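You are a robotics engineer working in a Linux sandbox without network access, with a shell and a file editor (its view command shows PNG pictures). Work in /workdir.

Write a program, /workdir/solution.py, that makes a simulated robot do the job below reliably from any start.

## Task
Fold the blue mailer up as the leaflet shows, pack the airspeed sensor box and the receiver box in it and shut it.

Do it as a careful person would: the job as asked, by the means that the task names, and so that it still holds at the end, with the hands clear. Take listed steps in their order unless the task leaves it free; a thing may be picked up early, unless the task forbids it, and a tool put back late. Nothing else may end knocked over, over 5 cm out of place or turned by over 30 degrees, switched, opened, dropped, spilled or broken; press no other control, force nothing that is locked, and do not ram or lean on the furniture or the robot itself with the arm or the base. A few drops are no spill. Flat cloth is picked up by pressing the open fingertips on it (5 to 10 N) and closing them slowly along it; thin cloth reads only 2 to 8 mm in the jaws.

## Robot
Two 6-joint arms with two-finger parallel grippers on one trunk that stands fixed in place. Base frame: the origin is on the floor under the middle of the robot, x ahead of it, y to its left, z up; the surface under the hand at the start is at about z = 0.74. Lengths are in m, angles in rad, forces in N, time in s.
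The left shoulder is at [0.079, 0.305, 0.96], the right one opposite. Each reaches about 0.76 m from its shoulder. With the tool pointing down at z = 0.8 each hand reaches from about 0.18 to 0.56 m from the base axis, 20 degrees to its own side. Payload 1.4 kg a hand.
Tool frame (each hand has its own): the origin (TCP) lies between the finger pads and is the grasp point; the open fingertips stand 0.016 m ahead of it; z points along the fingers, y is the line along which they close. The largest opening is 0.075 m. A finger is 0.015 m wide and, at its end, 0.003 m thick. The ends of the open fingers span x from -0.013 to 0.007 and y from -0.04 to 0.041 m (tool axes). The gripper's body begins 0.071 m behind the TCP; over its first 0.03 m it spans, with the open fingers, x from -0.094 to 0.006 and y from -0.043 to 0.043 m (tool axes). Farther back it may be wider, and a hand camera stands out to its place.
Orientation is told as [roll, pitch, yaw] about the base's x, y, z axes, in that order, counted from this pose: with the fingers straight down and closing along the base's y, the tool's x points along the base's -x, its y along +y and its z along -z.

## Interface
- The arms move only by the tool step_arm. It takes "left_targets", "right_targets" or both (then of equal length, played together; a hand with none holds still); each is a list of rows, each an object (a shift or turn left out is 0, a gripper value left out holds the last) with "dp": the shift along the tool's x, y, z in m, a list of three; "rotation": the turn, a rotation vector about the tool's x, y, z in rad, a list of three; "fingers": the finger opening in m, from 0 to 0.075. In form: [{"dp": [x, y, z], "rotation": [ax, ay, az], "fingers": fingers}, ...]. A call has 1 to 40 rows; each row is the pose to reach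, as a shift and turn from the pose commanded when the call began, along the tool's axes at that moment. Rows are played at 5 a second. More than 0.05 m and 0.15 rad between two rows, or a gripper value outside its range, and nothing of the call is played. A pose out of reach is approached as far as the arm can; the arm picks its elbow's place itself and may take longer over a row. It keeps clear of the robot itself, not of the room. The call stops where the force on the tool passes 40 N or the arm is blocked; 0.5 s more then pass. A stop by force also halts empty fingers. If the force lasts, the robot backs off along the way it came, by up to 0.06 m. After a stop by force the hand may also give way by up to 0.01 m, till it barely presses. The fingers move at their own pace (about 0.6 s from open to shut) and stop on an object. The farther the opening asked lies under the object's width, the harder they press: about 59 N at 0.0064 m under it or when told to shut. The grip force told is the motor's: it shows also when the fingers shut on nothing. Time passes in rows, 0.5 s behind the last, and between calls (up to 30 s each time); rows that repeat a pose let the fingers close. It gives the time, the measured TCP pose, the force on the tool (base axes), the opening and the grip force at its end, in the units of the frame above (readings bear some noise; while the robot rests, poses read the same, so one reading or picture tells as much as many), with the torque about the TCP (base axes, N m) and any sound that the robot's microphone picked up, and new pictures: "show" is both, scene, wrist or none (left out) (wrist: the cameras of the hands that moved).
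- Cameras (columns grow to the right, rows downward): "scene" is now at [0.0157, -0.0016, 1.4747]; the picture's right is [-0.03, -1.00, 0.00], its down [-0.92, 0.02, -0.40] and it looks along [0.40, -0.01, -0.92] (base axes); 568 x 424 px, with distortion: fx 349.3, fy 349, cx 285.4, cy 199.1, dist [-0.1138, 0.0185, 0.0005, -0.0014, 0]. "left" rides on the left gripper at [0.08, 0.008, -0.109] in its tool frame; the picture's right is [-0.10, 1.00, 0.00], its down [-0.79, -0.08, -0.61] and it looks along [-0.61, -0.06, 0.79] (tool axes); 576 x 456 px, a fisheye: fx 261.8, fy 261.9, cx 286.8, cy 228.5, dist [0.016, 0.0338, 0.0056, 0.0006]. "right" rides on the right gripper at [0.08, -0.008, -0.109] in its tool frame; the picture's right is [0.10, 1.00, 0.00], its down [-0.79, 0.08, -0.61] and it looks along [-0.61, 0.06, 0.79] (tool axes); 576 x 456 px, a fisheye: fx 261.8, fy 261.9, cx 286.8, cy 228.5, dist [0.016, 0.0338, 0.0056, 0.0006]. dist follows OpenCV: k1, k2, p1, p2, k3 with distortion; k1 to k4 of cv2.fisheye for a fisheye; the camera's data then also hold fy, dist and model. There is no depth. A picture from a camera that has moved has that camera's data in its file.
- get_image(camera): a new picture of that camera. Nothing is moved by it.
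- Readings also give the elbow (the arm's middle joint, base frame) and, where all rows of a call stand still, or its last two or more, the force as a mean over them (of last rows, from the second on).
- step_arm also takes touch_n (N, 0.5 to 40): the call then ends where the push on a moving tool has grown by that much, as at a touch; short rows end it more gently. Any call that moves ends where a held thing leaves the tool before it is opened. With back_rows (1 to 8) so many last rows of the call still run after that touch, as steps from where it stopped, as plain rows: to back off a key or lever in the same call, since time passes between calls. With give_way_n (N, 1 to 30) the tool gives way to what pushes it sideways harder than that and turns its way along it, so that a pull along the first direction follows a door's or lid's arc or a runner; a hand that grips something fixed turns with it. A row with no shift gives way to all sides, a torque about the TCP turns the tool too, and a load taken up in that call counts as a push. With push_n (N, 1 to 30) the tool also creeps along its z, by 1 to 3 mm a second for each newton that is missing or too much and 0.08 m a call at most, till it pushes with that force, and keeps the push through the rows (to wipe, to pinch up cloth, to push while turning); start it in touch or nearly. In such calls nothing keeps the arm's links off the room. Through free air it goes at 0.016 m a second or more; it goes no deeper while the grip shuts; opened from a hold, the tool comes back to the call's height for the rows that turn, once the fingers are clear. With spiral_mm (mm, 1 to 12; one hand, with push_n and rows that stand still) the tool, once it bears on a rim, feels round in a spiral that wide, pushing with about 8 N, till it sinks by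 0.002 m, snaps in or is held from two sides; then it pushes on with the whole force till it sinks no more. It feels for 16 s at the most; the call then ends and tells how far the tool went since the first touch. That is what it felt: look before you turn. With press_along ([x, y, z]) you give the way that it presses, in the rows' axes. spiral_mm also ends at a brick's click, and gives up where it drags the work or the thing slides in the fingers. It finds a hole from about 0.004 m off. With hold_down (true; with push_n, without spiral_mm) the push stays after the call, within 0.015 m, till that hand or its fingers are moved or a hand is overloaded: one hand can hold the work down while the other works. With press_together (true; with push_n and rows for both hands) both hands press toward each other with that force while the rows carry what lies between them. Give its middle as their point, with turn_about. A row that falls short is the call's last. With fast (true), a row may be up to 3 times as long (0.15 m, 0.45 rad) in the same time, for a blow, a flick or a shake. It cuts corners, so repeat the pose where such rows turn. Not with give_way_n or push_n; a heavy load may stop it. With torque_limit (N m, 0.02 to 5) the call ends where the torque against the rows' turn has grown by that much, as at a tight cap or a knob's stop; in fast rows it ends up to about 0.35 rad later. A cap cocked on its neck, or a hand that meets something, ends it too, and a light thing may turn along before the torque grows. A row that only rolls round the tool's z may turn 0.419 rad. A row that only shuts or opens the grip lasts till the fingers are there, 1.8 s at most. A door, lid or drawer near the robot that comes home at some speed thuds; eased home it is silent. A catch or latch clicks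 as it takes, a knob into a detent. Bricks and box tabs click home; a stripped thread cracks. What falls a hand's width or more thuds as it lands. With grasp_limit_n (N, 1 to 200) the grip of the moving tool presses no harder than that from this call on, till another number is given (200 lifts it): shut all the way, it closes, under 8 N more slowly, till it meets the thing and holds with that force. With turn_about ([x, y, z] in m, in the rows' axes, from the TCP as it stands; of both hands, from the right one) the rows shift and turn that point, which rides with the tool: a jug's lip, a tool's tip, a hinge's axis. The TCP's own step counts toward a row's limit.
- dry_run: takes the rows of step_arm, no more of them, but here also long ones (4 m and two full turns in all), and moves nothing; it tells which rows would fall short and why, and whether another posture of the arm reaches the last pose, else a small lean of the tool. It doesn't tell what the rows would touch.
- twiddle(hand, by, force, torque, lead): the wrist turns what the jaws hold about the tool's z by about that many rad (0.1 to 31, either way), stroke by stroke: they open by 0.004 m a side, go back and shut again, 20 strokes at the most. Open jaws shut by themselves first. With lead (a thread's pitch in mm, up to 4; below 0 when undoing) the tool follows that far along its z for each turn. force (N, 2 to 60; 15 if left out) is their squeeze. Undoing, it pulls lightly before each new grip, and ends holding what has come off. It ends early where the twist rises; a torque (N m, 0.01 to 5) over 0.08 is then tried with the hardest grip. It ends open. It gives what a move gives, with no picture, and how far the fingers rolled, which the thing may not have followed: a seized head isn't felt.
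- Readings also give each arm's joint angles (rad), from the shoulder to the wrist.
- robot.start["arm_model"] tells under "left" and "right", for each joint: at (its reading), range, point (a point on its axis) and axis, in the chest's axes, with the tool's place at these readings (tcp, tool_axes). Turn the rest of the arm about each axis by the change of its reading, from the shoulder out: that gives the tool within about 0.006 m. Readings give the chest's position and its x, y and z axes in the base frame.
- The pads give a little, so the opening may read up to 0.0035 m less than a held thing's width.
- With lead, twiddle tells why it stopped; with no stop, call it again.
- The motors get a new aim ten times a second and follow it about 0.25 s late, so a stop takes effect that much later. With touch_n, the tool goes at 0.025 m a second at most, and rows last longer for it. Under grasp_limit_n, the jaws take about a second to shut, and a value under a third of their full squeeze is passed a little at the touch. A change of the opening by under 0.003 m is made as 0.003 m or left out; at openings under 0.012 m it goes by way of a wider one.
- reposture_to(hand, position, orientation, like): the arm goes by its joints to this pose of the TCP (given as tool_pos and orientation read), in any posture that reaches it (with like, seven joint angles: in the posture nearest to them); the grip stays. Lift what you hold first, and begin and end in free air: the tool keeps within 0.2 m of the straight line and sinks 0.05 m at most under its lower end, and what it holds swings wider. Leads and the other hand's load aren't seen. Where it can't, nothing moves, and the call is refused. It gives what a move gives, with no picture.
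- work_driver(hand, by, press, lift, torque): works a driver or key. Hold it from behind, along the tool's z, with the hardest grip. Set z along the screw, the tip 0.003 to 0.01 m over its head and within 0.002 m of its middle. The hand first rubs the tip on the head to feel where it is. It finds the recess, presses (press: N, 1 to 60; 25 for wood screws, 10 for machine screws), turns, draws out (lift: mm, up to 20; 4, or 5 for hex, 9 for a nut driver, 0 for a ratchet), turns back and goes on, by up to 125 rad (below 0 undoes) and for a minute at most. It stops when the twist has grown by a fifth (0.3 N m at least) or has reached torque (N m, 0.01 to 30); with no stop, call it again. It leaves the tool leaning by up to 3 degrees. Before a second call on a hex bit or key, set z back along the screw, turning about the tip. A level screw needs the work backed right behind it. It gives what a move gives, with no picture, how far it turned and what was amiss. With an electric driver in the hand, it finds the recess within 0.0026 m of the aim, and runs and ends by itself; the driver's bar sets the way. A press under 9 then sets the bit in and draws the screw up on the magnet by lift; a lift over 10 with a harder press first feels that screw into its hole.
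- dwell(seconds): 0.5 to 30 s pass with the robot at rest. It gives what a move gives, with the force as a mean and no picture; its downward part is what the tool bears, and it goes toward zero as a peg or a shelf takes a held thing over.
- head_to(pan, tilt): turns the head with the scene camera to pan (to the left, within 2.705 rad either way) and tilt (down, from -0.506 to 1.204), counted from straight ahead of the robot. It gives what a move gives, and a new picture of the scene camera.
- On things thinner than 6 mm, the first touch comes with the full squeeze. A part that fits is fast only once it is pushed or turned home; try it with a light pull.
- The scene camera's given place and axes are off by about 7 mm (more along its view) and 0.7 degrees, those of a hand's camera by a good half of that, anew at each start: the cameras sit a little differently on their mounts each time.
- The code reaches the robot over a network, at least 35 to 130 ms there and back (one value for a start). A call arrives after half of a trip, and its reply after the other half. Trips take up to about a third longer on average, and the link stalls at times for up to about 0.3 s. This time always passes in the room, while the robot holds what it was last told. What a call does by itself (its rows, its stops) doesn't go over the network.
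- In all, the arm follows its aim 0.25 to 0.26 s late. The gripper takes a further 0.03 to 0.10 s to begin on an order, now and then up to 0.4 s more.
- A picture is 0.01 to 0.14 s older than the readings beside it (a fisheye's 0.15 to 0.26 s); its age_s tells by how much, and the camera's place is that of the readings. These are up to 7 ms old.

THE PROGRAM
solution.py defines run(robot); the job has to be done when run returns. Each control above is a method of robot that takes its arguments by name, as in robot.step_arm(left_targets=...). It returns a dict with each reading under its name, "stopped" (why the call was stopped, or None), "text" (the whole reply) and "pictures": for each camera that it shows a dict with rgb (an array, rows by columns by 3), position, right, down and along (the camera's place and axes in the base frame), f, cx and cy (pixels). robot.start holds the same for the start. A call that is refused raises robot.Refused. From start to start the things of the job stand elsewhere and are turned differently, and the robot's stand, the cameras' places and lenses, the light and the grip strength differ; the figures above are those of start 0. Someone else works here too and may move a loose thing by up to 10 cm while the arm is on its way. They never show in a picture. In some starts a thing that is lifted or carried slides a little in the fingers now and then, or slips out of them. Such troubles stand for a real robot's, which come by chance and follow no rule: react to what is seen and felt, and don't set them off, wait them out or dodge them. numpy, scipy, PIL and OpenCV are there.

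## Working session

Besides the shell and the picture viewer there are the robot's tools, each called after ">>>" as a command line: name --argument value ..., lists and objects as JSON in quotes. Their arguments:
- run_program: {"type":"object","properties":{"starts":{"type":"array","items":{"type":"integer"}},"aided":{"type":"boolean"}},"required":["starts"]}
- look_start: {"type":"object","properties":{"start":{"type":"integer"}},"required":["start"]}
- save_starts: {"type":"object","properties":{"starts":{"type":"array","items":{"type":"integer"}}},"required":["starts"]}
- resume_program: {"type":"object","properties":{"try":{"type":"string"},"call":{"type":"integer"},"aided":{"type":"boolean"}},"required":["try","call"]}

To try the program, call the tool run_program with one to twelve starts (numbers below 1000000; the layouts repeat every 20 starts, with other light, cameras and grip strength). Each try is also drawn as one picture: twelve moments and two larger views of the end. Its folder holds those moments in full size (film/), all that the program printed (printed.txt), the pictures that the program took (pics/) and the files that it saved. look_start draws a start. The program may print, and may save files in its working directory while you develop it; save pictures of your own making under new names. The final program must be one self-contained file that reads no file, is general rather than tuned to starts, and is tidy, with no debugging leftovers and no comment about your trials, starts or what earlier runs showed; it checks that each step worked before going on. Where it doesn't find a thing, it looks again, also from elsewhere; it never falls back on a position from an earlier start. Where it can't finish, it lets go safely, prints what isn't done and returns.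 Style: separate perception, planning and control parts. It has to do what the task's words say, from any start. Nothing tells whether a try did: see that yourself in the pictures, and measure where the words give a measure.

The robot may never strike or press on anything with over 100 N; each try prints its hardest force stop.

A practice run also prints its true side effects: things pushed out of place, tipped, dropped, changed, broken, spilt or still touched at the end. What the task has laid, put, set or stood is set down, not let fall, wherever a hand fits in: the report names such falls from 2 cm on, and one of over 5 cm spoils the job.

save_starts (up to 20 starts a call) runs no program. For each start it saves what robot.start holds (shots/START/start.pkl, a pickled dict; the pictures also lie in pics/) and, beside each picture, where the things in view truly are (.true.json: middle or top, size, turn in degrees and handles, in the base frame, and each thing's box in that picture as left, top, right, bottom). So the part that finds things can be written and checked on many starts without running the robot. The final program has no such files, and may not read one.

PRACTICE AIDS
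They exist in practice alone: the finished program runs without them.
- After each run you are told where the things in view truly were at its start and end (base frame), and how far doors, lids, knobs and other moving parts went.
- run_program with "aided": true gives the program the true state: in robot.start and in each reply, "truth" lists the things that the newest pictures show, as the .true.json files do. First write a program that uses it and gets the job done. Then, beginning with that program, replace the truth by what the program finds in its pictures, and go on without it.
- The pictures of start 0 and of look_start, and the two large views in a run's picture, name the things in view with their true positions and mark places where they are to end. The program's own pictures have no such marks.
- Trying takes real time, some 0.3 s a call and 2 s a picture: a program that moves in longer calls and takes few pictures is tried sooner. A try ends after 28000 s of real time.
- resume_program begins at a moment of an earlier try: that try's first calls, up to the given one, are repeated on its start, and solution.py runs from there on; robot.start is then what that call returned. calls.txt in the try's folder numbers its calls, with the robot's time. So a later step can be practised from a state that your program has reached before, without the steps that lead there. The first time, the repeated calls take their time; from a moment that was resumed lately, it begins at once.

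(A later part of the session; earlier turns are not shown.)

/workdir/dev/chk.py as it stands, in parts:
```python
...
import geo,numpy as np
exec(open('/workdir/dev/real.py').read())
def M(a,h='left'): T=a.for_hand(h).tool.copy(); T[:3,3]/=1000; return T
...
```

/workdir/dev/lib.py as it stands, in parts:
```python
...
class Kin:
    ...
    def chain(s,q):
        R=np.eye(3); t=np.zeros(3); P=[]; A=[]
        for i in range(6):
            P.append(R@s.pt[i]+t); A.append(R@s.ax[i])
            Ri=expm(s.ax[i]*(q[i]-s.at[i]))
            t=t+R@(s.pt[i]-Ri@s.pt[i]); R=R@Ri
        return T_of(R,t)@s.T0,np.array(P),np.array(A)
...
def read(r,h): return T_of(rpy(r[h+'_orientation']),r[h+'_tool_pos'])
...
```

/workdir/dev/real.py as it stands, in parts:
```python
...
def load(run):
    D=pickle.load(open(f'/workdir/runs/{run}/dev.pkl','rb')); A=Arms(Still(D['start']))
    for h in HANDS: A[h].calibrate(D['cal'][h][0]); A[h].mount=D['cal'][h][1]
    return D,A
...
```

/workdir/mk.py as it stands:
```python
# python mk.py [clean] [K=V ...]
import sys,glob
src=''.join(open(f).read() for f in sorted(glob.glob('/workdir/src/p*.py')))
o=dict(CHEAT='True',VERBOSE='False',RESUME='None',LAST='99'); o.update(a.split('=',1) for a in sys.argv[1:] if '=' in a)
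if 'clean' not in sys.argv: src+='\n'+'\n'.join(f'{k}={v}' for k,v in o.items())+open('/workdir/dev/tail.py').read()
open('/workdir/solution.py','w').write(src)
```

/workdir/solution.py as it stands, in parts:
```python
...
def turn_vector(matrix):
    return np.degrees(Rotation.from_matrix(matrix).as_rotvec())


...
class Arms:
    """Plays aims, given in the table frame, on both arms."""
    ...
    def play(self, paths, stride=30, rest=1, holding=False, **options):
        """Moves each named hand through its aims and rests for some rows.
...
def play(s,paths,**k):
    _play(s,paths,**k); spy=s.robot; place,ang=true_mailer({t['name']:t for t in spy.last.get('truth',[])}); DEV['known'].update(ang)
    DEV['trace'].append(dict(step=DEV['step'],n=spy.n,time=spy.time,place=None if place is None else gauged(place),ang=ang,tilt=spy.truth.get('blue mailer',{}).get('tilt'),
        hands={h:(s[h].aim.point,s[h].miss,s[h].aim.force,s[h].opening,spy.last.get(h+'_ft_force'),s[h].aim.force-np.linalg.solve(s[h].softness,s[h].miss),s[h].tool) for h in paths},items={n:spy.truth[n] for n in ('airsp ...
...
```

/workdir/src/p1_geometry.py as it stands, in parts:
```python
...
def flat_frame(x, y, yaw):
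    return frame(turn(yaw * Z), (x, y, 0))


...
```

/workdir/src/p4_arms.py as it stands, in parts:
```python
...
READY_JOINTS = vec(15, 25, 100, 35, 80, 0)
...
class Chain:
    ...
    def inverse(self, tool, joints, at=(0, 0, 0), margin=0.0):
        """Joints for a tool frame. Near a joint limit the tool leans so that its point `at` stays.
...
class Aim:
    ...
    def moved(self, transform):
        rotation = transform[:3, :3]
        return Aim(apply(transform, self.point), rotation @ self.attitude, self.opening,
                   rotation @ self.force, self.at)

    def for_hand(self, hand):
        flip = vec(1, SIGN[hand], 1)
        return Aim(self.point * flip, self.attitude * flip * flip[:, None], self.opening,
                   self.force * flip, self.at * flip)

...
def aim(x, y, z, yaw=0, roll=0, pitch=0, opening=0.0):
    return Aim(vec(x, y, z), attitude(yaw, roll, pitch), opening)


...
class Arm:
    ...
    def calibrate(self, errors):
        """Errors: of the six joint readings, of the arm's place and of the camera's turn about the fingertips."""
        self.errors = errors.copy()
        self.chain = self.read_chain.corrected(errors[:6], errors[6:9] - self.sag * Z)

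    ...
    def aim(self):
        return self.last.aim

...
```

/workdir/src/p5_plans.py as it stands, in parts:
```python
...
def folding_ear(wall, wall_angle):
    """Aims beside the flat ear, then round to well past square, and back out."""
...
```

>>> run_program --starts '[0,2,7,12]' --aided true

```text
start 0: the program ran to its end; ended at 822 s after 331 calls; force stops 0; side effects: none; picture: runs/081_start0/film.png
truly, at the start (base frame, m): blue mailer middle [0.315, -0.169, 0.741], turned -75.0 degrees; airspeed sensor box middle [0.493, 0.107, 0.749], turned -1.0 degrees; blue mailer inside top [0.319, -0.168, 0.743], turned -75.0 degrees; receiver box middle [0.515, -0.366, 0.749], turned -86.0 degrees; spruce stringer middle [0.367, 0.372, 0.758], turned 0.0 degrees; carbon tube middle [0.367, 0.412, 0.759], turned 0.0 degrees; leading edge strip middle [0.367, 0.325, 0.765], turned 0.0 degrees; strip holder middle [0.367, 0.33, 0.75], turned -90.0 degrees; trailing edge strip middle [0.367, 0.262, 0.76], turned 0.0 degrees; battery pack middle [0.357, -0.515, 0.75], turned -86.0 degrees; clamp bar middle [0.337, -0.665, 0.746], turned -90.0 degrees; blue mailer right front ear middle [0.262, -0.303, 0.741], turned to -0.0 degrees (shut 90.0, open 0.0); blue mailer right inner wall middle [0.367, -0.356, 0.741], turned to 0.0 degrees (shut 90.0, open 0.0); blue mailer right wall top middle [0.358, -0.323, 0.741], turned to 0.0 degrees (shut 90.0, open 0.0); autopilot middle [0.462, -0.515, 0.748], turned -180.0 degrees; blue mailer right outer wall middle [0.348, -0.29, 0.741], turned to -0.0 degrees (shut 90.0, open 0.0)
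truly, at the end (base frame, m): blue mailer middle [0.421, -0.223, 0.741], turned -82.0 degrees; airspeed sensor box middle [0.457, -0.064, 0.759], turned 3.0 degrees; blue mailer inside top [0.425, -0.222, 0.743], turned -82.0 degrees; receiver box middle [0.425, -0.251, 0.752], turned 9.0 degrees; blue mailer right front ear middle [0.364, -0.346, 0.767], turned to 7.1 degrees (shut 90.0, open 0.0); blue mailer right wall top middle [0.443, -0.381, 0.742], turned to 0.2 degrees (shut 90.0, open 0.0); blue mailer right inner wall middle [0.447, -0.415, 0.743], turned to 0.1 degrees (shut 90.0, open 0.0); blue mailer right outer wall middle [0.438, -0.346, 0.742], turned to 0.8 degrees (shut 90.0, open 0.0); blue mailer right back ear middle [0.479, -0.307, 0.779], turned to 87.1 degrees (shut 90.0, open 0.0); battery pack middle [0.357, -0.515, 0.75], turned -86.0 degrees; blue mailer right lid wing middle [0.54, -0.313, 0.849], turned to -1.5 degrees (shut 90.0, open 0.0); autopilot middle [0.467, -0.516, 0.748], turned 178.0 degrees; blue mailer left wall top middle [0.4, -0.068, 0.745], turned to 98.1 degrees (shut 90.0, open 0.0); blue mailer front wall middle [0.346, -0.233, 0.766], turned to 50.6 degrees (shut 90.0, open 0.0); blue mailer left front ear middle [0.338, -0.119, 0.77], turned to 20.1 degrees (shut 90.0, open 0.0); blue mailer left inner wall middle [0.405, -0.099, 0.748], turned to 81.6 degrees (shut 90.0, open 0.0)
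truly, parts that move: blue mailer right front ear turns from 90 (shut) to 0 (open) degrees: -0 at the start, -12.6 to 25 on the way, 7.1 at the end; blue mailer right inner wall turns from 90 (shut) to 0 (open) degrees: 0 at the start, -0.1 to 2.8 on the way, 0.1 at the end; blue mailer right wall top turns from 90 (shut) to 0 (open) degrees: 0 at the start, -0.2 to 1.9 on the way, 0.2 at the end; blue mailer right outer wall turns from 90 (shut) to 0 (open) degrees: -0 at the start, -5.7 to 1.5 on the way, 0.8 at the end; blue mailer back wall turns from 90 (shut) to 0 (open) degrees: -0 at the start, -0 to 84.2 on the way, 65.9 at the end; blue mailer front wall turns from 90 (shut) to 0 (open) degrees: 0 at the start, 0 to 141 on the way, 50.6 at the end; blue mailer right back ear turns from 90 (shut) to 0 (open) degrees: 0 at the start, -15 to 146.3 on the way, 87.1 at the end; blue mailer left outer wall turns from 90 (shut) to 0 (open) degrees: -0 at the start, -0 to 25.9 on the way, -0 at the end
0 survey @0 t0
   [ 316.1 -168.3   15.2] [268. -88.   5.] [array([496., 106.,  -3.]), array([ 515.5, -367. ,   96.8])]
1 arrange @33 t41
2 pry_wing @53 t78
  look 63 [267.4 -86.    4.1] lW=12 
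3 raise_back_wall @64 t98
4 tilt_floor @77 t122
  look 80 [434.1 -88.2  -1.6] lW=12 F=2 L=11 B=57 
  look 90 [428.1 -92.9  -1.3] L=8 B=52 
5 fold_back_wall @90 t146
  look 109 [423.1 -88.2   0.2] lW=2 B=84 
6 fold_front_wall @109 t207
  look 132 [424.  -89.    0.4] B=82 F=84 
7 fold_ears right @132 t272
  look 151 [445.5 -81.9  13.4] rFE=11 F=84 rBE=87 B=74  ERR rFE=69
8 fold_ears left @151 t361
  look 170 [462.6 -90.6   5.8] F=84 B=71 lBE=90 lFE=24  PLACE-ERR[-3.9  2.8  0.3] ERR F=6 lFE=71
9 pry_side left @170 t454
  look 176 [459.1 -88.4   5.7] lI=14 lP=1 
10 roll_side left @176 t465
  look 214 [460.6 -92.3   5.8] lFE=15 lP=96 lI=84 lO=-0 lBE=90 B=71 F=50  ERR lFE=75 lP=-22 lI=14 lO=97 F=37
11 pry_side right @214 t544
  look 224 [459.1 -90.2   6.1] rI=-0 rP=0 
12 roll_side right @224 t563
  look 262 [462.8 -90.6   6. ] rFE=7 rP=0 rI=-0 rO=0 rBE=87 B=71 F=51  PLACE-ERR[-7.2 -3.2 -4.3] ERR rFE=83 rP=91 rI=98 rO=86 F=35
13 fold_wing left @262 t643
  look 276 [462.1 -92.    5.5] lW=2  ERR lW=106
14 fold_wing right @276 t686
  look 290 [462.2 -91.3   5.6] rW=0  ERR rW=111
15 pack white @290 t729
  look 302 [ 421.2 -222.3    7.9]   ERR B=7
16 pack yellow @302 t752
17 fold_tuck @316 t781
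  look 325 [ 420.1 -222.8    7.5] T=0 L=-0  ERR T=49
18 shut @325 t807
  look 331 [ 419.2 -223.7    7.5] rW=-2  ERR rW=92

start 2: the program ran to its end; ended at 366 s after 155 calls; force stops 0; side effects: none; picture: runs/081_start2/film.png
truly, at the start (base frame, m): blue mailer middle [0.246, 0.1, 0.741], turned -67.0 degrees; airspeed sensor box middle [0.509, 0.387, 0.749], turned 153.0 degrees; blue mailer inside top [0.249, 0.102, 0.743], turned -67.0 degrees; receiver box middle [0.483, -0.153, 0.749], turned 66.0 degrees; clamp bar middle [0.287, -0.465, 0.746], turned -90.0 degrees; satellite antenna middle [0.502, -0.315, 0.773], turned -90.0 degrees; autopilot middle [0.412, -0.315, 0.748], turned -180.0 degrees; battery pack middle [0.307, -0.315, 0.75], turned -86.0 degrees; antenna holder middle [0.502, -0.315, 0.75], turned -90.0 degrees; blue mailer left back ear middle [0.28, 0.24, 0.741], turned to 0.0 degrees (shut 90.0, open 0.0); blue mailer left lid wing middle [0.365, 0.265, 0.741], turned to 0.0 degrees (shut 90.0, open 0.0); peg strip middle [0.287, -0.615, 0.749], turned -90.0 degrees; blue mailer back wall middle [0.327, 0.134, 0.741], turned to -0.0 degrees (shut 90.0, open 0.0); blue mailer lid middle [0.406, 0.168, 0.741], turned to -0.0 degrees (shut 90.0, open 0.0); blue mailer left outer wall middle [0.197, 0.215, 0.741], turned to -0.0 degrees (shut 90.0, open 0.0); blue mailer left wall top middle [0.183, 0.247, 0.741], turned to 0.0 degrees (shut 90.0, open 0.0)
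truly, at the end (base frame, m): blue mailer middle [0.443, 0.078, 0.741], turned -76.0 degrees; airspeed sensor box middle [0.51, 0.403, 0.749], turned 180.0 degrees; blue mailer inside top [0.447, 0.079, 0.743], turned -76.0 degrees; receiver box middle [0.559, -0.153, 0.749], turned 67.0 degrees; blue mailer left front ear middle [0.357, 0.175, 0.771], turned to -1.1 degrees (shut 90.0, open 0.0); blue mailer right front ear middle [0.419, -0.046, 0.772], turned to 14.1 degrees (shut 90.0, open 0.0); blue mailer left inner wall middle [0.396, 0.266, 0.743], turned to -0.0 degrees (shut 90.0, open 0.0); blue mailer left wall top middle [0.404, 0.233, 0.742], turned to -0.0 degrees (shut 90.0, open 0.0); blue mailer left lid wing middle [0.504, 0.201, 0.855], turned to 7.9 degrees (shut 90.0, open 0.0); blue mailer left outer wall middle [0.413, 0.199, 0.742], turned to 0.7 degrees (shut 90.0, open 0.0); blue mailer left back ear middle [0.48, 0.205, 0.77], turned to -1.0 degrees (shut 90.0, open 0.0); blue mailer right wall top middle [0.482, -0.077, 0.742], turned to 1.1 degrees (shut 90.0, open 0.0); blue mailer right inner wall middle [0.491, -0.111, 0.742], turned to 0.1 degrees (shut 90.0, open 0.0); blue mailer right outer wall middle [0.474, -0.044, 0.742], turned to 0.0 degrees (shut 90.0, open 0.0); blue mailer front wall middle [0.386, 0.063, 0.773], turned to 84.6 degrees (shut 90.0, open 0.0); blue mailer right back ear middle [0.507, -0.001, 0.778], turned to 86.5 degrees (shut 90.0, open 0.0)
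truly, parts that move: blue mailer left back ear turns from 90 (shut) to 0 (open) degrees: 0 at the start, -8.8 to 0 on the way, -1 at the end; blue mailer left lid wing turns from 90 (shut) to 0 (open) degrees: 0 at the start, -1.2 to 41.6 on the way, 7.9 at the end; blue mailer back wall turns from 90 (shut) to 0 (open) degrees: -0 at the start, -0 to 80 on the way, 70.9 at the end; blue mailer lid turns from 90 (shut) to 0 (open) degrees: -0 at the start, -1.1 to 15.6 on the way, 3.1 at the end; blue mailer left outer wall turns from 90 (shut) to 0 (open) degrees: -0 at the start, -0 to 1.3 on the way, 0.7 at the end; blue mailer left wall top turns from 90 (shut) to 0 (open) degrees: 0 at the start, 0 to 0 on the way, -0 at the end; blue mailer right inner wall turns from 90 (shut) to 0 (open) degrees: 0 at the start, 0 to 2.3 on the way, 0.1 at the end; blue mailer right wall top turns from 90 (shut) to 0 (open) degrees: 0 at the start, -0.1 to 1.8 on the way, 1.1 at the end
0 survey @0 t0
   [245.6  99.6  23.2] [268.  66.   5.] [array([510.5, 392. , 153. ]), array([ 484.5, -151.5,   66.2])]
1 arrange @33 t39
2 pry_wing @57 t87
  look 67 [268.1  64.1   7.9] lW=11 
3 raise_back_wall @68 t106
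4 tilt_floor @81 t131
  look 84 [436.1  71.3  -1.5] lW=13 F=2 L=13 B=57 
  look 94 [430.3  72.6   0.4] L=9 B=50 
5 fold_back_wall @94 t154
  look 113 [421.1  72.8   2.6] lW=8 B=80 
6 fold_front_wall @113 t214
  look 136 [422.8  70.6   3.5] B=74 F=85 
7 fold_ears right @136 t277
  look 155 [441.9  79.4  14.4] rFE=14 F=85 rBE=86 B=71  ERR rFE=80
8 fold_ears left @155 t366
FAILED 155 Trouble('the walls are not up')

start 7: the program ran to its end; ended at 628 s after 252 calls; force stops 0; side effects: spares is still touched; picture: runs/081_start7/film.png
truly, at the start (base frame, m): blue mailer middle [0.422, 0.048, 0.741], turned -83.0 degrees; airspeed sensor box middle [0.621, 0.273, 0.749], turned 85.0 degrees; blue mailer inside top [0.426, 0.048, 0.743], turned -83.0 degrees; receiver box middle [0.667, -0.115, 0.749], turned 167.0 degrees; blue mailer right front ear middle [0.349, -0.077, 0.741], turned to -0.0 degrees (shut 90.0, open 0.0); blue mailer right wall top middle [0.441, -0.111, 0.741], turned to 0.0 degrees (shut 90.0, open 0.0); blue mailer right outer wall middle [0.436, -0.076, 0.741], turned to -0.0 degrees (shut 90.0, open 0.0); blue mailer right inner wall middle [0.445, -0.145, 0.741], turned to 0.0 degrees (shut 90.0, open 0.0); blue mailer front wall middle [0.335, 0.037, 0.741], turned to 0.0 degrees (shut 90.0, open 0.0); leading edge strip middle [0.467, 0.475, 0.765], turned 0.0 degrees; spruce stringer middle [0.467, 0.522, 0.758], turned 0.0 degrees; trailing edge strip middle [0.467, 0.412, 0.76], turned 0.0 degrees; strip holder middle [0.467, 0.48, 0.75], turned -90.0 degrees; carbon tube middle [0.467, 0.562, 0.759], turned 0.0 degrees; blue mailer right back ear middle [0.521, -0.056, 0.741], turned to 0.0 degrees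 (shut 90.0, open 0.0); blue mailer back wall middle [0.509, 0.058, 0.741], turned to -0.0 degrees (shut 90.0, open 0.0)
truly, at the end (base frame, m): blue mailer middle [0.449, 0.027, 0.741], turned -77.0 degrees; airspeed sensor box middle [0.621, 0.273, 0.749], turned 85.0 degrees; blue mailer inside top [0.453, 0.028, 0.743], turned -77.0 degrees; receiver box middle [0.667, -0.115, 0.749], turned 167.0 degrees; blue mailer left inner wall middle [0.429, 0.112, 0.775], turned to 99.5 degrees (shut 90.0, open 0.0); blue mailer left front ear middle [0.397, 0.108, 0.773], turned to 89.5 degrees (shut 90.0, open 0.0); blue mailer left outer wall middle [0.428, 0.119, 0.773], turned to 89.6 degrees (shut 90.0, open 0.0); blue mailer front wall middle [0.393, 0.014, 0.773], turned to 87.9 degrees (shut 90.0, open 0.0); blue mailer left wall top middle [0.429, 0.115, 0.805], turned to 79.8 degrees (shut 90.0, open 0.0); blue mailer back wall middle [0.505, 0.04, 0.773], turned to 87.7 degrees (shut 90.0, open 0.0); blue mailer left lid wing middle [0.469, 0.115, 0.861], turned to 92.9 degrees (shut 90.0, open 0.0); blue mailer lid middle [0.51, 0.041, 0.859], turned to -1.5 degrees (shut 90.0, open 0.0); blue mailer right front ear middle [0.421, -0.097, 0.772], turned to 7.1 degrees (shut 90.0, open 0.0); blue mailer right lid wing middle [0.533, -0.061, 0.86], turned to 0.1 degrees (shut 90.0, open 0.0); blue mailer right inner wall middle [0.491, -0.159, 0.756], turned to 8.3 degrees (shut 90.0, open 0.0); blue mailer right outer wall middle [0.477, -0.094, 0.741], turned to 0.0 degrees (shut 90.0, open 0.0)
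truly, parts that move: blue mailer right front ear turns from 90 (shut) to 0 (open) degrees: -0 at the start, -11.2 to 23.9 on the way, 7.1 at the end; blue mailer right wall top turns from 90 (shut) to 0 (open) degrees: 0 at the start, -0.1 to 31.8 on the way, 15.9 at the end; blue mailer right outer wall turns from 90 (shut) to 0 (open) degrees: -0 at the start, -9.1 to 3 on the way, 0 at the end; blue mailer right inner wall turns from 90 (shut) to 0 (open) degrees: 0 at the start, 0 to 21.2 on the way, 8.3 at the end; blue mailer front wall turns from 90 (shut) to 0 (open) degrees: 0 at the start, 0 to 140.3 on the way, 87.9 at the end; blue mailer right back ear turns from 90 (shut) to 0 (open) degrees: 0 at the start, -13.1 to 11 on the way, 11 at the end; blue mailer back wall turns from 90 (shut) to 0 (open) degrees: -0 at the start, -0 to 87.9 on the way, 87.7 at the end; blue mailer left front ear turns from 90 (shut) to 0 (open) degrees: -0 at the start, -11.2 to 156.2 on the way, 89.5 at the end
0 survey @0 t0
   [421.4  47.2   6.8] [290.  18.   5.] [array([624., 272.,  86.]), array([ 668., -114.,  167.])]
1 arrange @33 t40
2 pry_wing @44 t59
  look 54 [284.   14.9   6. ] lW=12 
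3 raise_back_wall @55 t79
4 tilt_floor @68 t103
  look 71 [434.9  19.2  -1. ] lW=12 F=2 L=12 B=57 
  look 81 [432.5  17.7   0.3] L=8 B=53 
5 fold_back_wall @81 t126
  look 100 [427.4  19.3   1.6] lW=1 B=84 
6 fold_front_wall @100 t186
  look 123 [427.9  18.9   1.8] B=78 F=83 
7 fold_ears right @123 t250
  look 125 [428.8  19.1   1.7]   PLACE-ERR[-3.8 -3.6  0.1]
  look 142 [447.   27.5  13.1] rFE=11 F=84 B=75  ERR rFE=74
8 fold_ears left @142 t339
  look 144 [447.2  30.1  13.1]   ERR rBE=67
  look 161 [444.6  26.5  12.8] F=84 B=83 lFE=94 lBE=87 
9 pry_side left @161 t432
  look 167 [444.6  26.6  12.6] lI=13 lP=1 
10 roll_side left @167 t443
  !! 179 ['heard: click, click']
  look 186 [448.6  26.1  12.9] lP=80 lFE=90 lO=90 lI=99 lBE=90 B=86 F=89  ERR lP=-7
11 pry_side right @186 t479
  look 188 [448.4  26.9  13.1]   PLACE-ERR[-4.3 -3.6  0. ]
  look 196 [444.6  27.4  13.8] rI=9 rP=14  ERR rI=8 rP=-7
12 roll_side right @196 t498
  look 234 [449.8  26.3  13. ] rFE=7 rI=8 rP=16 rO=-0 rBE=11 B=88 F=87  ERR rFE=83 rI=90 rP=71 rO=82 rBE=79
13 fold_wing left @234 t576
  look 248 [447.6  25.2  12.8] lW=93 
14 fold_wing right @248 t619
FAILED 252 Trouble("a place is out of the right arm's reach")

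start 12: the program ran to its end; ended at 432 s after 180 calls; force stops 0; side effects: spares is still touched; picture: runs/081_start12/film.png
truly, at the start (base frame, m): blue mailer middle [0.314, -0.046, 0.741], turned -128.0 degrees; airspeed sensor box middle [0.536, 0.044, 0.749], turned 97.0 degrees; blue mailer inside top [0.317, -0.048, 0.743], turned -128.0 degrees; receiver box middle [0.479, -0.325, 0.749], turned -4.0 degrees; leading edge strip middle [0.367, 0.375, 0.765], turned 0.0 degrees; spruce stringer middle [0.367, 0.422, 0.758], turned 0.0 degrees; carbon tube middle [0.367, 0.462, 0.759], turned 0.0 degrees; strip holder middle [0.367, 0.38, 0.75], turned -90.0 degrees; trailing edge strip middle [0.367, 0.312, 0.76], turned 0.0 degrees; blue mailer right back ear middle [0.313, -0.19, 0.741], turned to 0.0 degrees (shut 90.0, open 0.0); blue mailer right lid wing middle [0.389, -0.236, 0.741], turned to 0.0 degrees (shut 90.0, open 0.0); blue mailer right wall top middle [0.217, -0.172, 0.741], turned to 0.0 degrees (shut 90.0, open 0.0); blue mailer right outer wall middle [0.238, -0.145, 0.741], turned to -0.0 degrees (shut 90.0, open 0.0); blue mailer right inner wall middle [0.196, -0.199, 0.741], turned to 0.0 degrees (shut 90.0, open 0.0); blue mailer back wall middle [0.384, -0.099, 0.741], turned to -0.0 degrees (shut 90.0, open 0.0); blue mailer lid middle [0.452, -0.152, 0.741], turned to -0.0 degrees (shut 90.0, open 0.0)
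truly, at the end (base frame, m): blue mailer middle [0.442, -0.032, 0.741], turned -75.0 degrees; airspeed sensor box middle [0.58, 0.112, 0.749], turned 91.0 degrees; blue mailer inside top [0.446, -0.031, 0.743], turned -75.0 degrees; receiver box middle [0.515, -0.327, 0.749], turned 0.0 degrees; blue mailer left front ear middle [0.355, 0.064, 0.771], turned to -1.0 degrees (shut 90.0, open 0.0); blue mailer front wall middle [0.384, -0.047, 0.773], turned to 84.6 degrees (shut 90.0, open 0.0); blue mailer right outer wall middle [0.474, -0.153, 0.741], turned to 0.0 degrees (shut 90.0, open 0.0); blue mailer back wall middle [0.506, -0.015, 0.771], turned to 70.8 degrees (shut 90.0, open 0.0); blue mailer right front ear middle [0.418, -0.157, 0.772], turned to 10.9 degrees (shut 90.0, open 0.0); blue mailer right back ear middle [0.536, -0.126, 0.77], turned to -0.9 degrees (shut 90.0, open 0.0); blue mailer left inner wall middle [0.392, 0.156, 0.743], turned to 0.0 degrees (shut 90.0, open 0.0); blue mailer left wall top middle [0.401, 0.122, 0.742], turned to -0.0 degrees (shut 90.0, open 0.0); blue mailer left outer wall middle [0.41, 0.089, 0.742], turned to 0.7 degrees (shut 90.0, open 0.0); blue mailer right wall top middle [0.483, -0.187, 0.742], turned to 1.2 degrees (shut 90.0, open 0.0); blue mailer lid middle [0.534, -0.008, 0.853], turned to 0.5 degrees (shut 90.0, open 0.0); blue mailer right lid wing middle [0.56, -0.11, 0.853], turned to 0.1 degrees (shut 90.0, open 0.0)
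truly, parts that move: blue mailer right back ear turns from 90 (shut) to 0 (open) degrees: 0 at the start, -12.6 to 0.1 on the way, -0.9 at the end; blue mailer right lid wing turns from 90 (shut) to 0 (open) degrees: 0 at the start, 0 to 0.1 on the way, 0.1 at the end; blue mailer right wall top turns from 90 (shut) to 0 (open) degrees: 0 at the start, -0.2 to 2.6 on the way, 1.2 at the end; blue mailer right outer wall turns from 90 (shut) to 0 (open) degrees: -0 at the start, -6.1 to 2.1 on the way, 0 at the end; blue mailer right inner wall turns from 90 (shut) to 0 (open) degrees: 0 at the start, 0 to 2.8 on the way, 0.2 at the end; blue mailer back wall turns from 90 (shut) to 0 (open) degrees: -0 at the start, -0 to 83.3 on the way, 70.8 at the end; blue mailer lid turns from 90 (shut) to 0 (open) degrees: -0 at the start, -2.2 to 10.7 on the way, 0.5 at the end; blue mailer left front ear turns from 90 (shut) to 0 (open) degrees: -0 at the start, -14.5 to 0.7 on the way, -1 at the end
0 survey @0 t0
   [315.9 -45.6 -37.3] [268. -40.   5.] [array([540. ,  45.5,  97. ]), array([ 484., -326.,  176.])]
1 arrange @33 t38
2 pry_wing @72 t110
  look 82 [269.3 -34.    1.9] lW=9 
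3 raise_back_wall @83 t129
4 tilt_floor @96 t153
  look 99 [438.1 -41.9  -0.5] lW=12 F=2 L=11 B=58 
  look 109 [430.3 -44.7   0.6] L=8 B=52 
5 fold_back_wall @109 t176
  look 128 [421.6 -41.8   3.2] lW=0 B=84 
6 fold_front_wall @128 t235
  look 151 [422.3 -42.    3.5] B=80 F=85 
7 fold_ears right @151 t298
  look 170 [441.5 -31.7  15.2] rFE=11 F=85 B=79  ERR rFE=68
8 fold_ears left @170 t386
  look 172 [441.1 -28.7  15.1]   ERR rBE=78
  !! 180 ["left hand out of reach, approached as far as the arm can: row 3 (row 3: the arm would meet the robot's body; s"]
FAILED 180 Trouble('a row fell short')
```

```bash
cd /workdir && python dev/tr.py 081_start7 90 196; python dev/tr.py 081_start2 100 156
```

```text
-- fold_back_wall
90 t139 l[456 118 56] m[-3 1 2] f[0 0 -5] w2 |  tilt2 lW=-6 rO=-8 L=10
91 t140 l[445 118 48] m[-8 -2 1] f[0 0 -5] F[2 -1 -6] w2 |  tilt2 lW=-7 lBE=-2 L=5
92 t141 l[437 117 39] m[-12 -3 -4] f[0 0 -10] F[2 -1 -11] w2 | (425 19 2.9) tilt2 rI=4 rO=-9 rBE=-4 lBE=-5
94 t175 l[490 118 64] m[-5 -4 5] w2 | (428 20 1.6) tilt1 rI=0 lW=-4 rP=-0 rO=1 rBE=-1 lBE=-1 L=2
95 t176 l[490 118 64] m[-1 -2 -1] w50 |   lW=1 rO=-0 lO=0 B=84
96 t180 l[450 218 130] m[1 0 -0] w50 |   F=33
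97 t183 r[433 -168 110] m[-0 0 -1] w0 |   
98 t186 l[361 182 140] m[0 -1 -0] w75 r[363 -148 140] m[0 1 -1] w75 |   
-- fold_front_wall
101 t189 l[448 56 103] m[2 -2 0] w0 |   
103 t190 l[449 55 28] m[1 -3 0] w0 |   B=80
104 t194 l[449 55 5] m[-8 3 -5] f[0 0 -24] w0 |   B=79
105 t198 r[305 -11 17] m[-0 -0 2] w0 |   
106 t199 r[317 -11 17] m[3 3 4] f[1 0 1] w0 |   
107 t200 r[329 -10 34] m[2 2 1] f[2 -0 0] w0 |   F=48
108 t200 r[346 -10 47] m[-2 1 -2] f[2 -0 0] w0 |   F=62
109 t201 r[360 -9 52] m[-7 0 -2] f[2 -1 0] w0 |   F=71
110 t202 r[371 -9 53] m[-4 -0 -1] f[3 -0 -1] w0 |   F=84
111 t203 r[381 -8 53] m[-5 -1 -3] f[4 -0 -1] w0 |   F=95
112 t204 r[392 -8 49] m[-2 -1 -2] f[4 -0 -2] w0 |   F=111
113 t205 r[401 -8 44] m[-2 -1 -2] f[4 -0 -2] w0 |   F=124
114 t206 r[408 -8 39] m[1 -1 0] f[4 -0 -3] w0 |   F=135 rFE=-1 lFE=-1
115 t207 r[411 -8 36] m[1 -2 -0] f[7 0 -7] w0 |   F=139 rFE=-8 lFE=-8
117 t239 r[351 -9 49] m[-0 -1 -1] w0 | (429 20 1.8)  F=84 rFE=-1 lFE=-1
118 t240 r[351 -9 109] m[0 -1 0] w0 |   
119 t244 r[362 -148 140] m[0 -1 0] w75 |   
120 t247 l[449 55 110] m[-1 -2 1] w0 |   
121 t250 l[354 182 140] m[0 1 -0] w75 |   B=78
-- fold_ears right
124 t253 l[432 61 103] m[2 -1 -0] w0 |   B=79
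126 t254 l[433 61 28] m[-2 -1 -1] w0 |   
127 t258 l[433 61 5] m[-6 2 -4] f[0 0 -22] w0 |   
128 t261 r[504 -149 60] m[-5 0 -2] w0 |   
129 t262 r[508 -110 30] m[7 1 8] w0 |   
130 t267 r[465 -37 20] m[13 1 10] f[3 2 -0] F[0 1 -0] w0 |   rBE=9 B=76 L=1
132 t295 r[434 -151 40] m[0 1 -0] w0 |   rBE=11
133 t297 r[359 -114 32] m[-1 1 -0] w0 |   
134 t301 r[396 -39 20] m[-5 -11 0] f[-3 2 -0] F[-1 7 -2] w0 | (447 27 12.5) tilt1 rFE=20 F=108 lO=2 rO=-5 rP=4
136 t329 r[434 -151 40] m[1 0 1] w0 | (448 27 13.0)  rFE=11 F=84 rP=1 rO=-0
137 t330 r[434 -171 100] m[-1 0 0] w0 |   
138 t333 r[364 -148 140] m[1 0 0] w75 |   
139 t336 l[433 61 110] m[1 1 -1] w0 |   
140 t339 l[354 182 140] m[-1 -1 1] w75 |   
-- fold_ears left
143 t343 r[461 -12 103] m[1 -0 1] w0 |   
145 t344 r[462 -10 28] m[-0 -0 -1] w0 |   
146 t348 r[462 -10 5] m[-7 -6 -5] f[0 0 -22] w0 |   
147 t350 l[477 212 60] m[-1 -1 1] w0 |   
148 t352 l[493 175 29] m[0 -2 0] w0 |   
149 t357 l[468 93 20] m[8 2 7] f[3 -1 -0] w0 |   lBE=145 B=72
151 t385 l[409 196 40] m[-2 -1 -2] w0 |   lBE=87
152 t387 l[346 141 32] m[2 0 1] w0 |   
153 t390 l[401 78 20] m[-8 -5 -0] f[-2 -2 -0] F[-1 -1 -0] w0 |   lFE=155 lO=-0 F=76
155 t419 l[409 196 40] m[1 1 -2] w0 |   lFE=94
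156 t423 l[485 185 53] m[-0 -0 -2] w0 |   B=83 L=-1
157 t428 l[345 152 53] m[-2 1 0] w0 |   F=84
158 t430 l[404 215 100] m[0 -1 0] w0 |   
159 t432 l[350 180 140] m[-0 -0 -1] w75 |   
-- pry_side left
162 t436 l[386 255 30] m[-1 -1 1] w50 |   
164 t439 l[391 243 0] m[-0 -5 -0] f[2 -10 -4] w50 |   
165 t443 l[388 258 79] m[0 -0 -0] w50 |   lI=13 lP=1
-- roll_side left
168 t446 l[393 259 8] m[-1 1 -1] w0 |   
169 t449 l[403 212 53] m[-2 -0 -2] f[0 -0 1] w0 |   lI=24 lP=9 lO=15
170 t451 l[407 102 109] m[-1 -2 -0] f[0 -1 -0] w71 |   lP=11 lI=27 lO=82 lBE=88
171 t452 l[412 80 93] m[-0 -1 -1] f[0 -1 -1] w61 |   lP=19 lI=36 lO=91 lBE=94
172 t453 l[414 74 75] m[0 -2 3] f[0 -1 -1] w55 |   lP=41 lI=39 lFE=95
173 t455 l[413 76 58] m[1 -5 5] f[0 -1 -1] w47 |   lP=61
174 t456 l[412 83 44] m[3 -5 7] f[0 -1 -1] F[1 -1 -3] w35 |   lP=85 lFE=94 lI=40 lBE=91
175 t457 l[410 90 36] m[3 -5 7] f[0 -1 -1] F[1 -1 -3] w25 |   lP=88 lI=58
176 t459 l[407 105 30] m[4 -3 4] f[0 0 -1] w21 |   lFE=90 lI=72 lP=90 lO=89 lBE=90
177 t462 l[406 108 30] m[3 -2 4] w8 |   lI=111 lP=69
178 t463 l[405 110 30] m[4 -3 5] w9 |   
179 t467 l[405 110 26] m[3 -2 -1] f[0 0 -12] w9 |   lI=100 lP=80 F=87 B=87
180 t469 l[405 110 24] m[2 -0 1] w30 |   
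181 t470 l[405 110 95] m[1 1 0] w30 |   
182 t473 l[347 177 140] m[-1 -0 -1] w74 |   
183 t476 r[462 -10 110] m[1 -1 -0] w0 |   
184 t479 r[404 -148 140] m[-2 0 -1] w75 |   B=86 F=89
-- pry_side right
187 t482 l[444 68 103] m[0 -1 1] w0 |   B=88 F=88
189 t484 l[444 69 28] m[0 1 1] w0 |   
190 t487 l[444 69 5] m[-7 3 -5] f[0 0 -22] w0 |   
191 t491 r[496 -204 30] m[-1 -1 0] w50 |   
193 t493 r[493 -192 0] m[-3 6 -1] f[-2 10 -4] w51 |   
194 t498 r[497 -208 79] m[1 0 1] w50 |   rI=9 rP=14
-- fold_back_wall
100 t163 l[494 173 64] m[-5 -0 -3] f[-2 -0 -2] w2 | (418 73 4.0)  lW=9 rP=-0 L=10 B=70 F=34
101 t164 l[480 173 64] m[-3 -0 -2] f[-1 -0 -5] w2 |  tilt1 lW=4 rO=-2 L=14
102 t165 l[466 172 61] m[-2 1 1] f[0 0 -5] w2 |  tilt1 rI=2 lW=0 rP=1 rO=-5 L=16 lO=1
103 t166 l[454 172 56] m[-4 -2 4] f[1 0 -5] w2 |   rI=0 rP=0 rO=-1 B=103
104 t167 l[444 172 48] m[-7 -4 5] f[1 0 -4] F[3 -1 -6] w2 |   L=13 B=118 F=33
105 t168 l[436 172 39] m[-14 -5 -3] f[0 0 -10] F[3 -1 -11] w2 | (421 72 3.3)  rBE=-3 lO=0 lBE=-3 L=4 B=137
107 t202 l[488 173 64] m[-7 -4 2] w2 | (423 72 2.7)  lW=-1 rBE=-1 lBE=-1 L=6 B=80
108 t204 l[488 173 64] m[1 -1 -0] w50 |   lW=8 L=4
109 t208 l[449 272 130] m[0 1 0] w50 |   
110 t211 r[432 -113 110] m[-1 0 1] w0 |   
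111 t214 l[359 237 140] m[1 -1 -2] w75 r[361 -93 140] m[-1 -0 -1] w75 |   
-- fold_front_wall
114 t217 l[441 110 103] m[2 -0 1] w0 |   
116 t218 l[448 107 28] m[21 -5 18] F[-1 -0 -3] w0 |   B=77
117 t222 l[448 107 5] m[-1 2 -2] f[0 0 -24] w0 | (423 71 2.5)  B=74
118 t226 r[305 39 16] m[-1 -0 -0] w0 |   
119 t226 r[317 39 16] m[-1 1 1] f[1 0 1] w0 |   F=31
120 t227 r[329 40 34] m[1 1 1] f[2 0 0] w0 |   F=51
121 t228 r[346 40 47] m[-2 -0 -4] f[3 0 -0] w0 |   F=66
122 t229 r[359 42 52] m[-6 0 -4] f[2 -0 1] w0 |   F=76
123 t230 r[370 42 53] m[-6 -2 -3] f[3 -0 1] w0 | (425 70 3.3)  F=84
124 t231 r[381 43 53] m[-3 -1 -3] f[4 -0 -0] w0 |   F=100
125 t231 r[391 43 49] m[-2 -1 -3] f[4 -0 -1] w0 |   F=114
126 t232 r[401 43 44] m[3 -0 1] f[4 0 -1] w0 |   F=130
127 t233 r[408 44 39] m[-1 2 3] f[4 0 -2] w0 |   F=135 rFE=-1 lFE=-1
128 t234 r[410 44 36] m[-0 2 2] f[7 0 -6] w0 |   F=140 rFE=-10 lFE=-10
130 t266 r[351 42 49] m[-0 -1 -3] w0 |   F=85 rFE=-1 lFE=-1
131 t268 r[351 42 109] m[1 0 -2] w0 |   
132 t271 r[363 -97 140] m[-1 0 0] w75 |   
133 t275 l[448 107 110] m[-1 -1 0] w0 |   
134 t277 l[351 233 140] m[-1 0 -1] w75 |   
-- fold_ears right
137 t280 l[425 113 103] m[2 -1 1] w0 |   
139 t282 l[426 111 28] m[1 -0 1] w0 |   
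140 t285 l[426 111 5] m[-7 2 -1] f[0 0 -22] w0 |   
141 t288 r[503 -97 60] m[1 -1 0] w0 |   
142 t289 r[509 -58 29] m[5 -2 4] w0 |   
143 t294 r[461 14 20] m[11 2 9] f[3 2 -0] F[1 1 -0] w0 |   rBE=145 B=70
145 t322 r[433 -101 40] m[-1 -1 -3] w0 |   rBE=87
146 t324 r[358 -66 32] m[1 1 -1] w0 |   
147 t328 r[393 10 20] m[-10 -9 -0] f[-3 2 -0] F[-1 6 -2] w0 | (443 78 14.2) tilt1 rFE=26 F=100 rO=-2 rP=2
149 t356 r[433 -101 40] m[1 0 -1] w0 |   rFE=14 F=85 rO=0
150 t357 r[434 -121 100] m[-1 2 1] w0 |   
151 t360 r[363 -100 140] m[1 0 -1] w75 |   
152 t363 l[426 111 110] m[0 0 -2] w0 |   
153 t366 l[344 229 140] m[1 -0 -1] w75 |   
```

```bash
cd /workdir && cat > tmp/t2.py <<'E'
exec(open('/workdir/dev/real.py').read())
np.set_printoptions(precision=1,suppress=True)
for run,ns,pl in (('081_start7',(128,129),None),('081_start2',(141,142),None),('081_start12',(156,157),None),('081_start0',(137,138),None)):
    D,A=load(run); st=[v for k,v in D['states'].items() if v[0]==7][0][1]
    arm=A['right']; arm.sag=st[1]['right']['sag']; arm.calibrate(arm.errors); print(run,'sag',round(arm.sag,1),arm.errors[:9],arm.chain.low,arm.chain.high)
    for t in D['trace']:
        if t['n'] in ns:
            v=t['hands']['right']; T=v[6]; j=arm.chain.inverse(T,READY_JOINTS)[0]
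            B=[tt['ang']['back'] for tt in D['trace'] if tt['n']<=t['n'] and 'back' in tt['ang']][-1]
            a=(aim(70,170,60,12,58,5) if t['n']==ns[0] else folding_ear('back',B)[0][1]).for_hand('right').moved(flat_frame(*t['place']))
            j2,_,lean=arm.chain.inverse(replace(a,point=v[0]).tool,READY_JOINTS,a.at,6); print(t['n'],v[0],a.point,'miss',v[1],j,j-j2,round(lean),t['ang'].get('right back ear'),B)
E
python tmp/t2.py
```

```text
081_start7 sag 1.9 [-0.1 -0.7  0.4 -2.  -0.1  4.9  0.1  0.7  0.3] [-148.  -88.    2.  -88.    2. -118.] [173. 118. 175.  88. 178. 118.]
128 [ 503.7 -148.8   60. ] [ 504.4 -148.7   60. ] miss [-4.8  0.1 -2.3] [  1.   81.6  29.7  83.6  32.6 -20.7] [-0.   0.9 -0.7  1.6 -0.1  0.2] 0 -1.0 79.3
129 [ 508.  -109.7   30.3] [ 508.6 -109.5   30.3] miss [6.7 1.4 8. ] [  4.6  89.8  18.6  78.   28.1 -14.6] [ 0.1 -0.4 -1.4 -0.4 -0.1  0.2] 0 -1.0 79.3
081_start2 sag 1.9 [-0.  -0.3  0.2  0.9 -0.5  0.2  0.1  0.1  0.6] [-148.  -88.    2.  -88.    2. -118.] [173. 118. 175.  88. 178. 118.]
141 [502.9 -97.1  60. ] [505.7 -95.3  60. ] miss [ 0.8 -1.3  0.3] [ 6.6 72.9 45.2 65.2 32.7 -8.2] [-0.2 -0.7  1.2 -1.1  0.3  0.8] 0 -1.0 74.4
142 [508.6 -57.8  28.5] [511.  -55.9  28.5] miss [ 4.7 -1.8  3.8] [ 9.8 81.4 37.2 58.5 28.  -1.4] [-0.4 -1.2  1.7 -2.1 -0.4  0.9] 0 -1.0 74.4
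081_start12 sag -0.9 [ 0.2 -0.3  0.4 -7.1  0.   1.5  0.6 -1.3  0.7] [-148.  -88.    2.  -88.    2. -118.] [173. 118. 175.  88. 178. 118.]
156 [ 501.9 -208.9   60. ] [ 504.7 -206.5   60. ] miss [-4.9 -0.2 -1.5] [ -6.2  79.   33.9  84.9  34.3 -20.8] [-0.1  1.6 -2.3  2.9  0.  -0.3] 9 -0.9 81.0
157 [ 504.1 -169.7   30.8] [ 506.6 -167.6   30.8] miss [ -8.1   1.2 -12.5] [ -2.3  89.8  23.9  83.3  29.8 -16.7] [ 1.9 -3.9  3.9  1.3  9.4 -6.1] 14 -0.9 81.0
081_start0 sag -3.2 [-0.1 -0.7  0.6  6.4  0.7  0.9 -0.8 -1.1  0.5] [-148.  -88.    2.  -88.    2. -118.] [173. 118. 175.  88. 178. 118.]
137 [ 494.9 -259.7   60. ] [ 498.  -258.5   60. ] miss [ 17.6  -4.1 -13.1] [-12.8  73.9  45.4  76.   36.4 -37.2] [ 0.1  0.2 -0.3 -6.   0.2  0.2] 0 -1.4 82.4
138 [ 498.5 -220.7   31.3] [ 501.5 -219.5   31.3] miss [ 10.3  -0.6 -12. ] [ -8.8  79.4  44.4  72.7  30.7 -34. ] [ 0.   0.1  0.9 -5.2 -0.3  0.5] 0 -1.4 82.4
```

```bash
cd /workdir && python dev/tr.py 081_start0 132 150; python dev/tr.py 081_start12 155 170; python - <<'E'
import pickle
D=pickle.load(open('/workdir/runs/081_start0/dev.pkl','rb'))
for t in D['trace']:
    if t['n'] in (130,137,138,139): print(t['n'],{k:(v['centre'],v['yaw']) for k,v in t['items'].items()},[v[4] for v in t['hands'].values()])
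E
ls runs/081_start0/film
```

```text
-- fold_ears right
133 t275 l[429 -47 103] m[-2 0 -0] w0 |   
135 t276 l[429 -48 28] m[-1 0 -1] w0 |   
136 t280 l[429 -48 5] m[-6 6 -3] f[0 0 -22] w0 |   
137 t282 r[495 -260 60] m[18 -4 -13] F[-4 -0 3] w0 |   
138 t284 r[498 -221 31] m[10 -1 -12] F[-3 -1 3] w0 |   
139 t289 r[458 -147 20] m[7 0 4] f[3 2 -0] w0 |   rBE=146 B=75 L=-1
141 t317 r[425 -260 40] m[-0 -1 0] w0 |   rBE=88
142 t319 r[352 -222 32] m[-0 0 -1] w0 |   
143 t322 r[390 -147 20] m[-4 -9 -0] f[-3 2 -0] F[-1 6 -2] w0 | (447 -82 13.0)  rFE=23 F=100 rO=-2 rP=2
145 t350 r[425 -260 40] m[-1 -1 -1] w0 |   rFE=11 F=84 rO=-0
146 t352 r[425 -280 100] m[1 -0 1] w0 | (448 -81 13.3)  
147 t355 r[355 -256 140] m[-1 -1 -0] w75 |   
148 t358 l[429 -48 110] m[1 2 -1] w0 |   
149 t361 l[353 74 140] m[-2 1 -1] w75 | (447 -82 13.3)  
-- fold_ears right
155 t305 l[424 -1 5] m[-5 3 -5] f[0 0 -22] w0 |   
156 t308 r[502 -209 60] m[-5 -0 -1] w0 |   
157 t309 r[504 -170 31] m[-8 1 -13] F[1 -1 2] w0 |   
158 t314 r[459 -98 20] m[4 1 3] f[3 2 -0] w0 |   F=78
160 t342 r[432 -213 40] m[2 -1 2] w0 |   
161 t344 r[357 -179 32] m[-1 0 0] w0 |   
162 t347 r[391 -102 20] m[-2 -10 2] f[-3 2 -0] F[-1 6 -2] w0 | (443 -32 14.6) tilt1 rFE=22 F=103 lO=1 B=80 rO=-3 rP=3
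164 t376 r[432 -213 40] m[-0 -0 -2] w0 | (443 -31 14.9)  rFE=11 F=85 rP=1 rO=0
165 t377 r[433 -233 100] m[-2 -1 -3] w0 |   
166 t380 r[362 -212 140] m[1 -0 -1] w75 |   
167 t383 l[424 -1 110] m[2 1 -2] w0 |   
168 t386 l[342 117 140] m[-1 0 -2] w75 |   
130 {'airspeed sensor box': ([0.548, 0.115, 0.749], 0.0), 'receiver box': ([0.515, -0.366, 0.749], -86.0)} [[1.4, -1.2, 0.0]]
137 {'airspeed sensor box': ([0.548, 0.115, 0.749], 0.0), 'receiver box': ([0.515, -0.366, 0.749], -86.0)} [[-7.1, 3.9, -1.1]]
138 {'airspeed sensor box': ([0.548, 0.115, 0.749], 0.0), 'receiver box': ([0.516, -0.344, 0.749], -85.0)} [[-5.6, 1.6, -0.5]]
139 {'airspeed sensor box': ([0.548, 0.115, 0.749], 0.0), 'receiver box': ([0.516, -0.344, 0.749], -85.0)} [[-0.7, 0.8, 0.6]]
00_0s.png
01_26s.png
02_56s.png
03_81s.png
04_107s.png
05_134s.png
06_204s.png
07_275s.png
08_404s.png
09_517s.png
10_674s.png
11_822s.png
```

```bash
cd /workdir && python - <<'E'
import cv2,numpy as np
a=cv2.imread('runs/081_start0/film/07_275s.png'); b=cv2.imread('runs/081_start0/film/08_404s.png'); print(a.shape)
cv2.imwrite('tmp/a.png',np.hstack([a,b]))
E
ls runs/081_start0/pics | head -50 | tr '\n' ' '
```

```text
(400, 640, 3)
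000_left.json 000_left.png 000_right.json 000_right.png 000_scene.json 000_scene.png 002_left.json 002_left.png 003_right.json 003_right.png 006_left.json 006_left.png 007_right.json 007_right.png 009_left.json 009_left.png 010_right.json 010_right.png 013_left.json 013_left.png 014_right.json 014_right.png 016_left.json 016_left.png 017_right.json 017_right.png 020_left.json 020_left.png 021_right.json 021_right.png 023_left.json 023_left.png 024_right.json 024_right.png 027_left.json 027_left.png 028_right.json 028_right.png 030_left.json 030_left.png 031_right.json 031_right.png 034_left.json 034_left.png 035_right.json 035_right.png 045_left.json 045_left.png 046_right.json 046_right.png 
```

View /workdir/tmp/a.png

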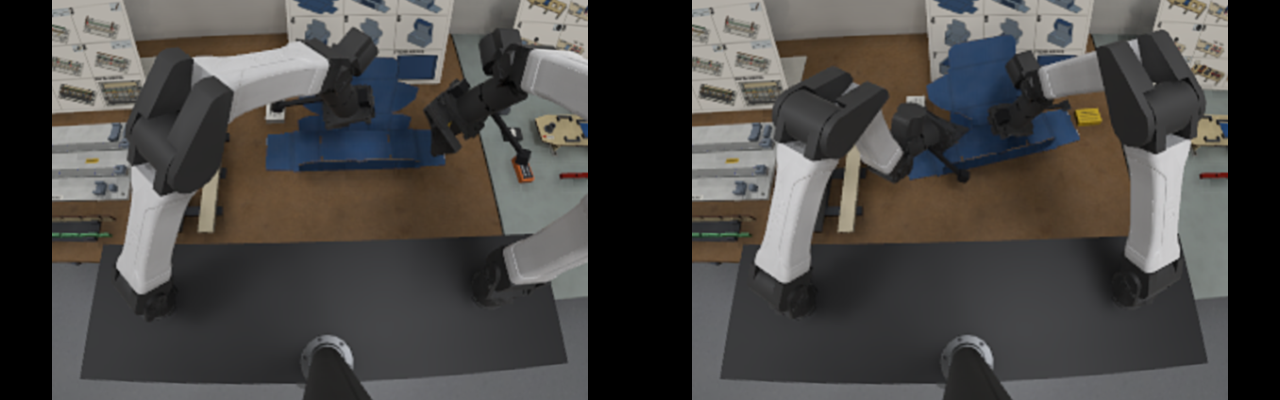

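```bash
cd /workdir && python mk.py clean && cp solution.py tmp/clean.py && cat >> solution.py <<'E'

def run(robot):
    import pickle
    A=Arms(robot); arm=A['right']; out=[]
    A.play({'right':[aim(400,200,140,0,40,5).for_hand('right')],'left':[aim(350,350,200,0,0,5)]},rest=2)
    origin=inv(arm.last.command)
    for y in (70,150,250):
      for z in (16,55):
        for yaw,roll,pitch in [(a,b,5) for a in (-30,-15,0) for b in (35,50,65)]+[(0,0,16),(0,0,30),(45,10,25),(90,-22,34)]:
            aims=[aim(x,y,z,yaw,roll,pitch).for_hand('right') for x in np.arange(400,200,-5)]
            rows=[dict(dp=((origin@a.tool)[:3,3]/1000).tolist(),rotation=np.radians(turn_vector((origin@a.tool)[:3,:3])).tolist()) for a in aims]
            try: t=robot.dry_run(right_targets=rows)['text']
            except robot.Refused as e: t='REF '+str(e)
            out.append(((y,z,yaw,roll,pitch),t))
    pickle.dump((out,{k:v for k,v in robot.start.items() if k!='pictures'}),open('dry.pkl','wb')); print(out[0],out[20])
E
```

```text
(no output)
```

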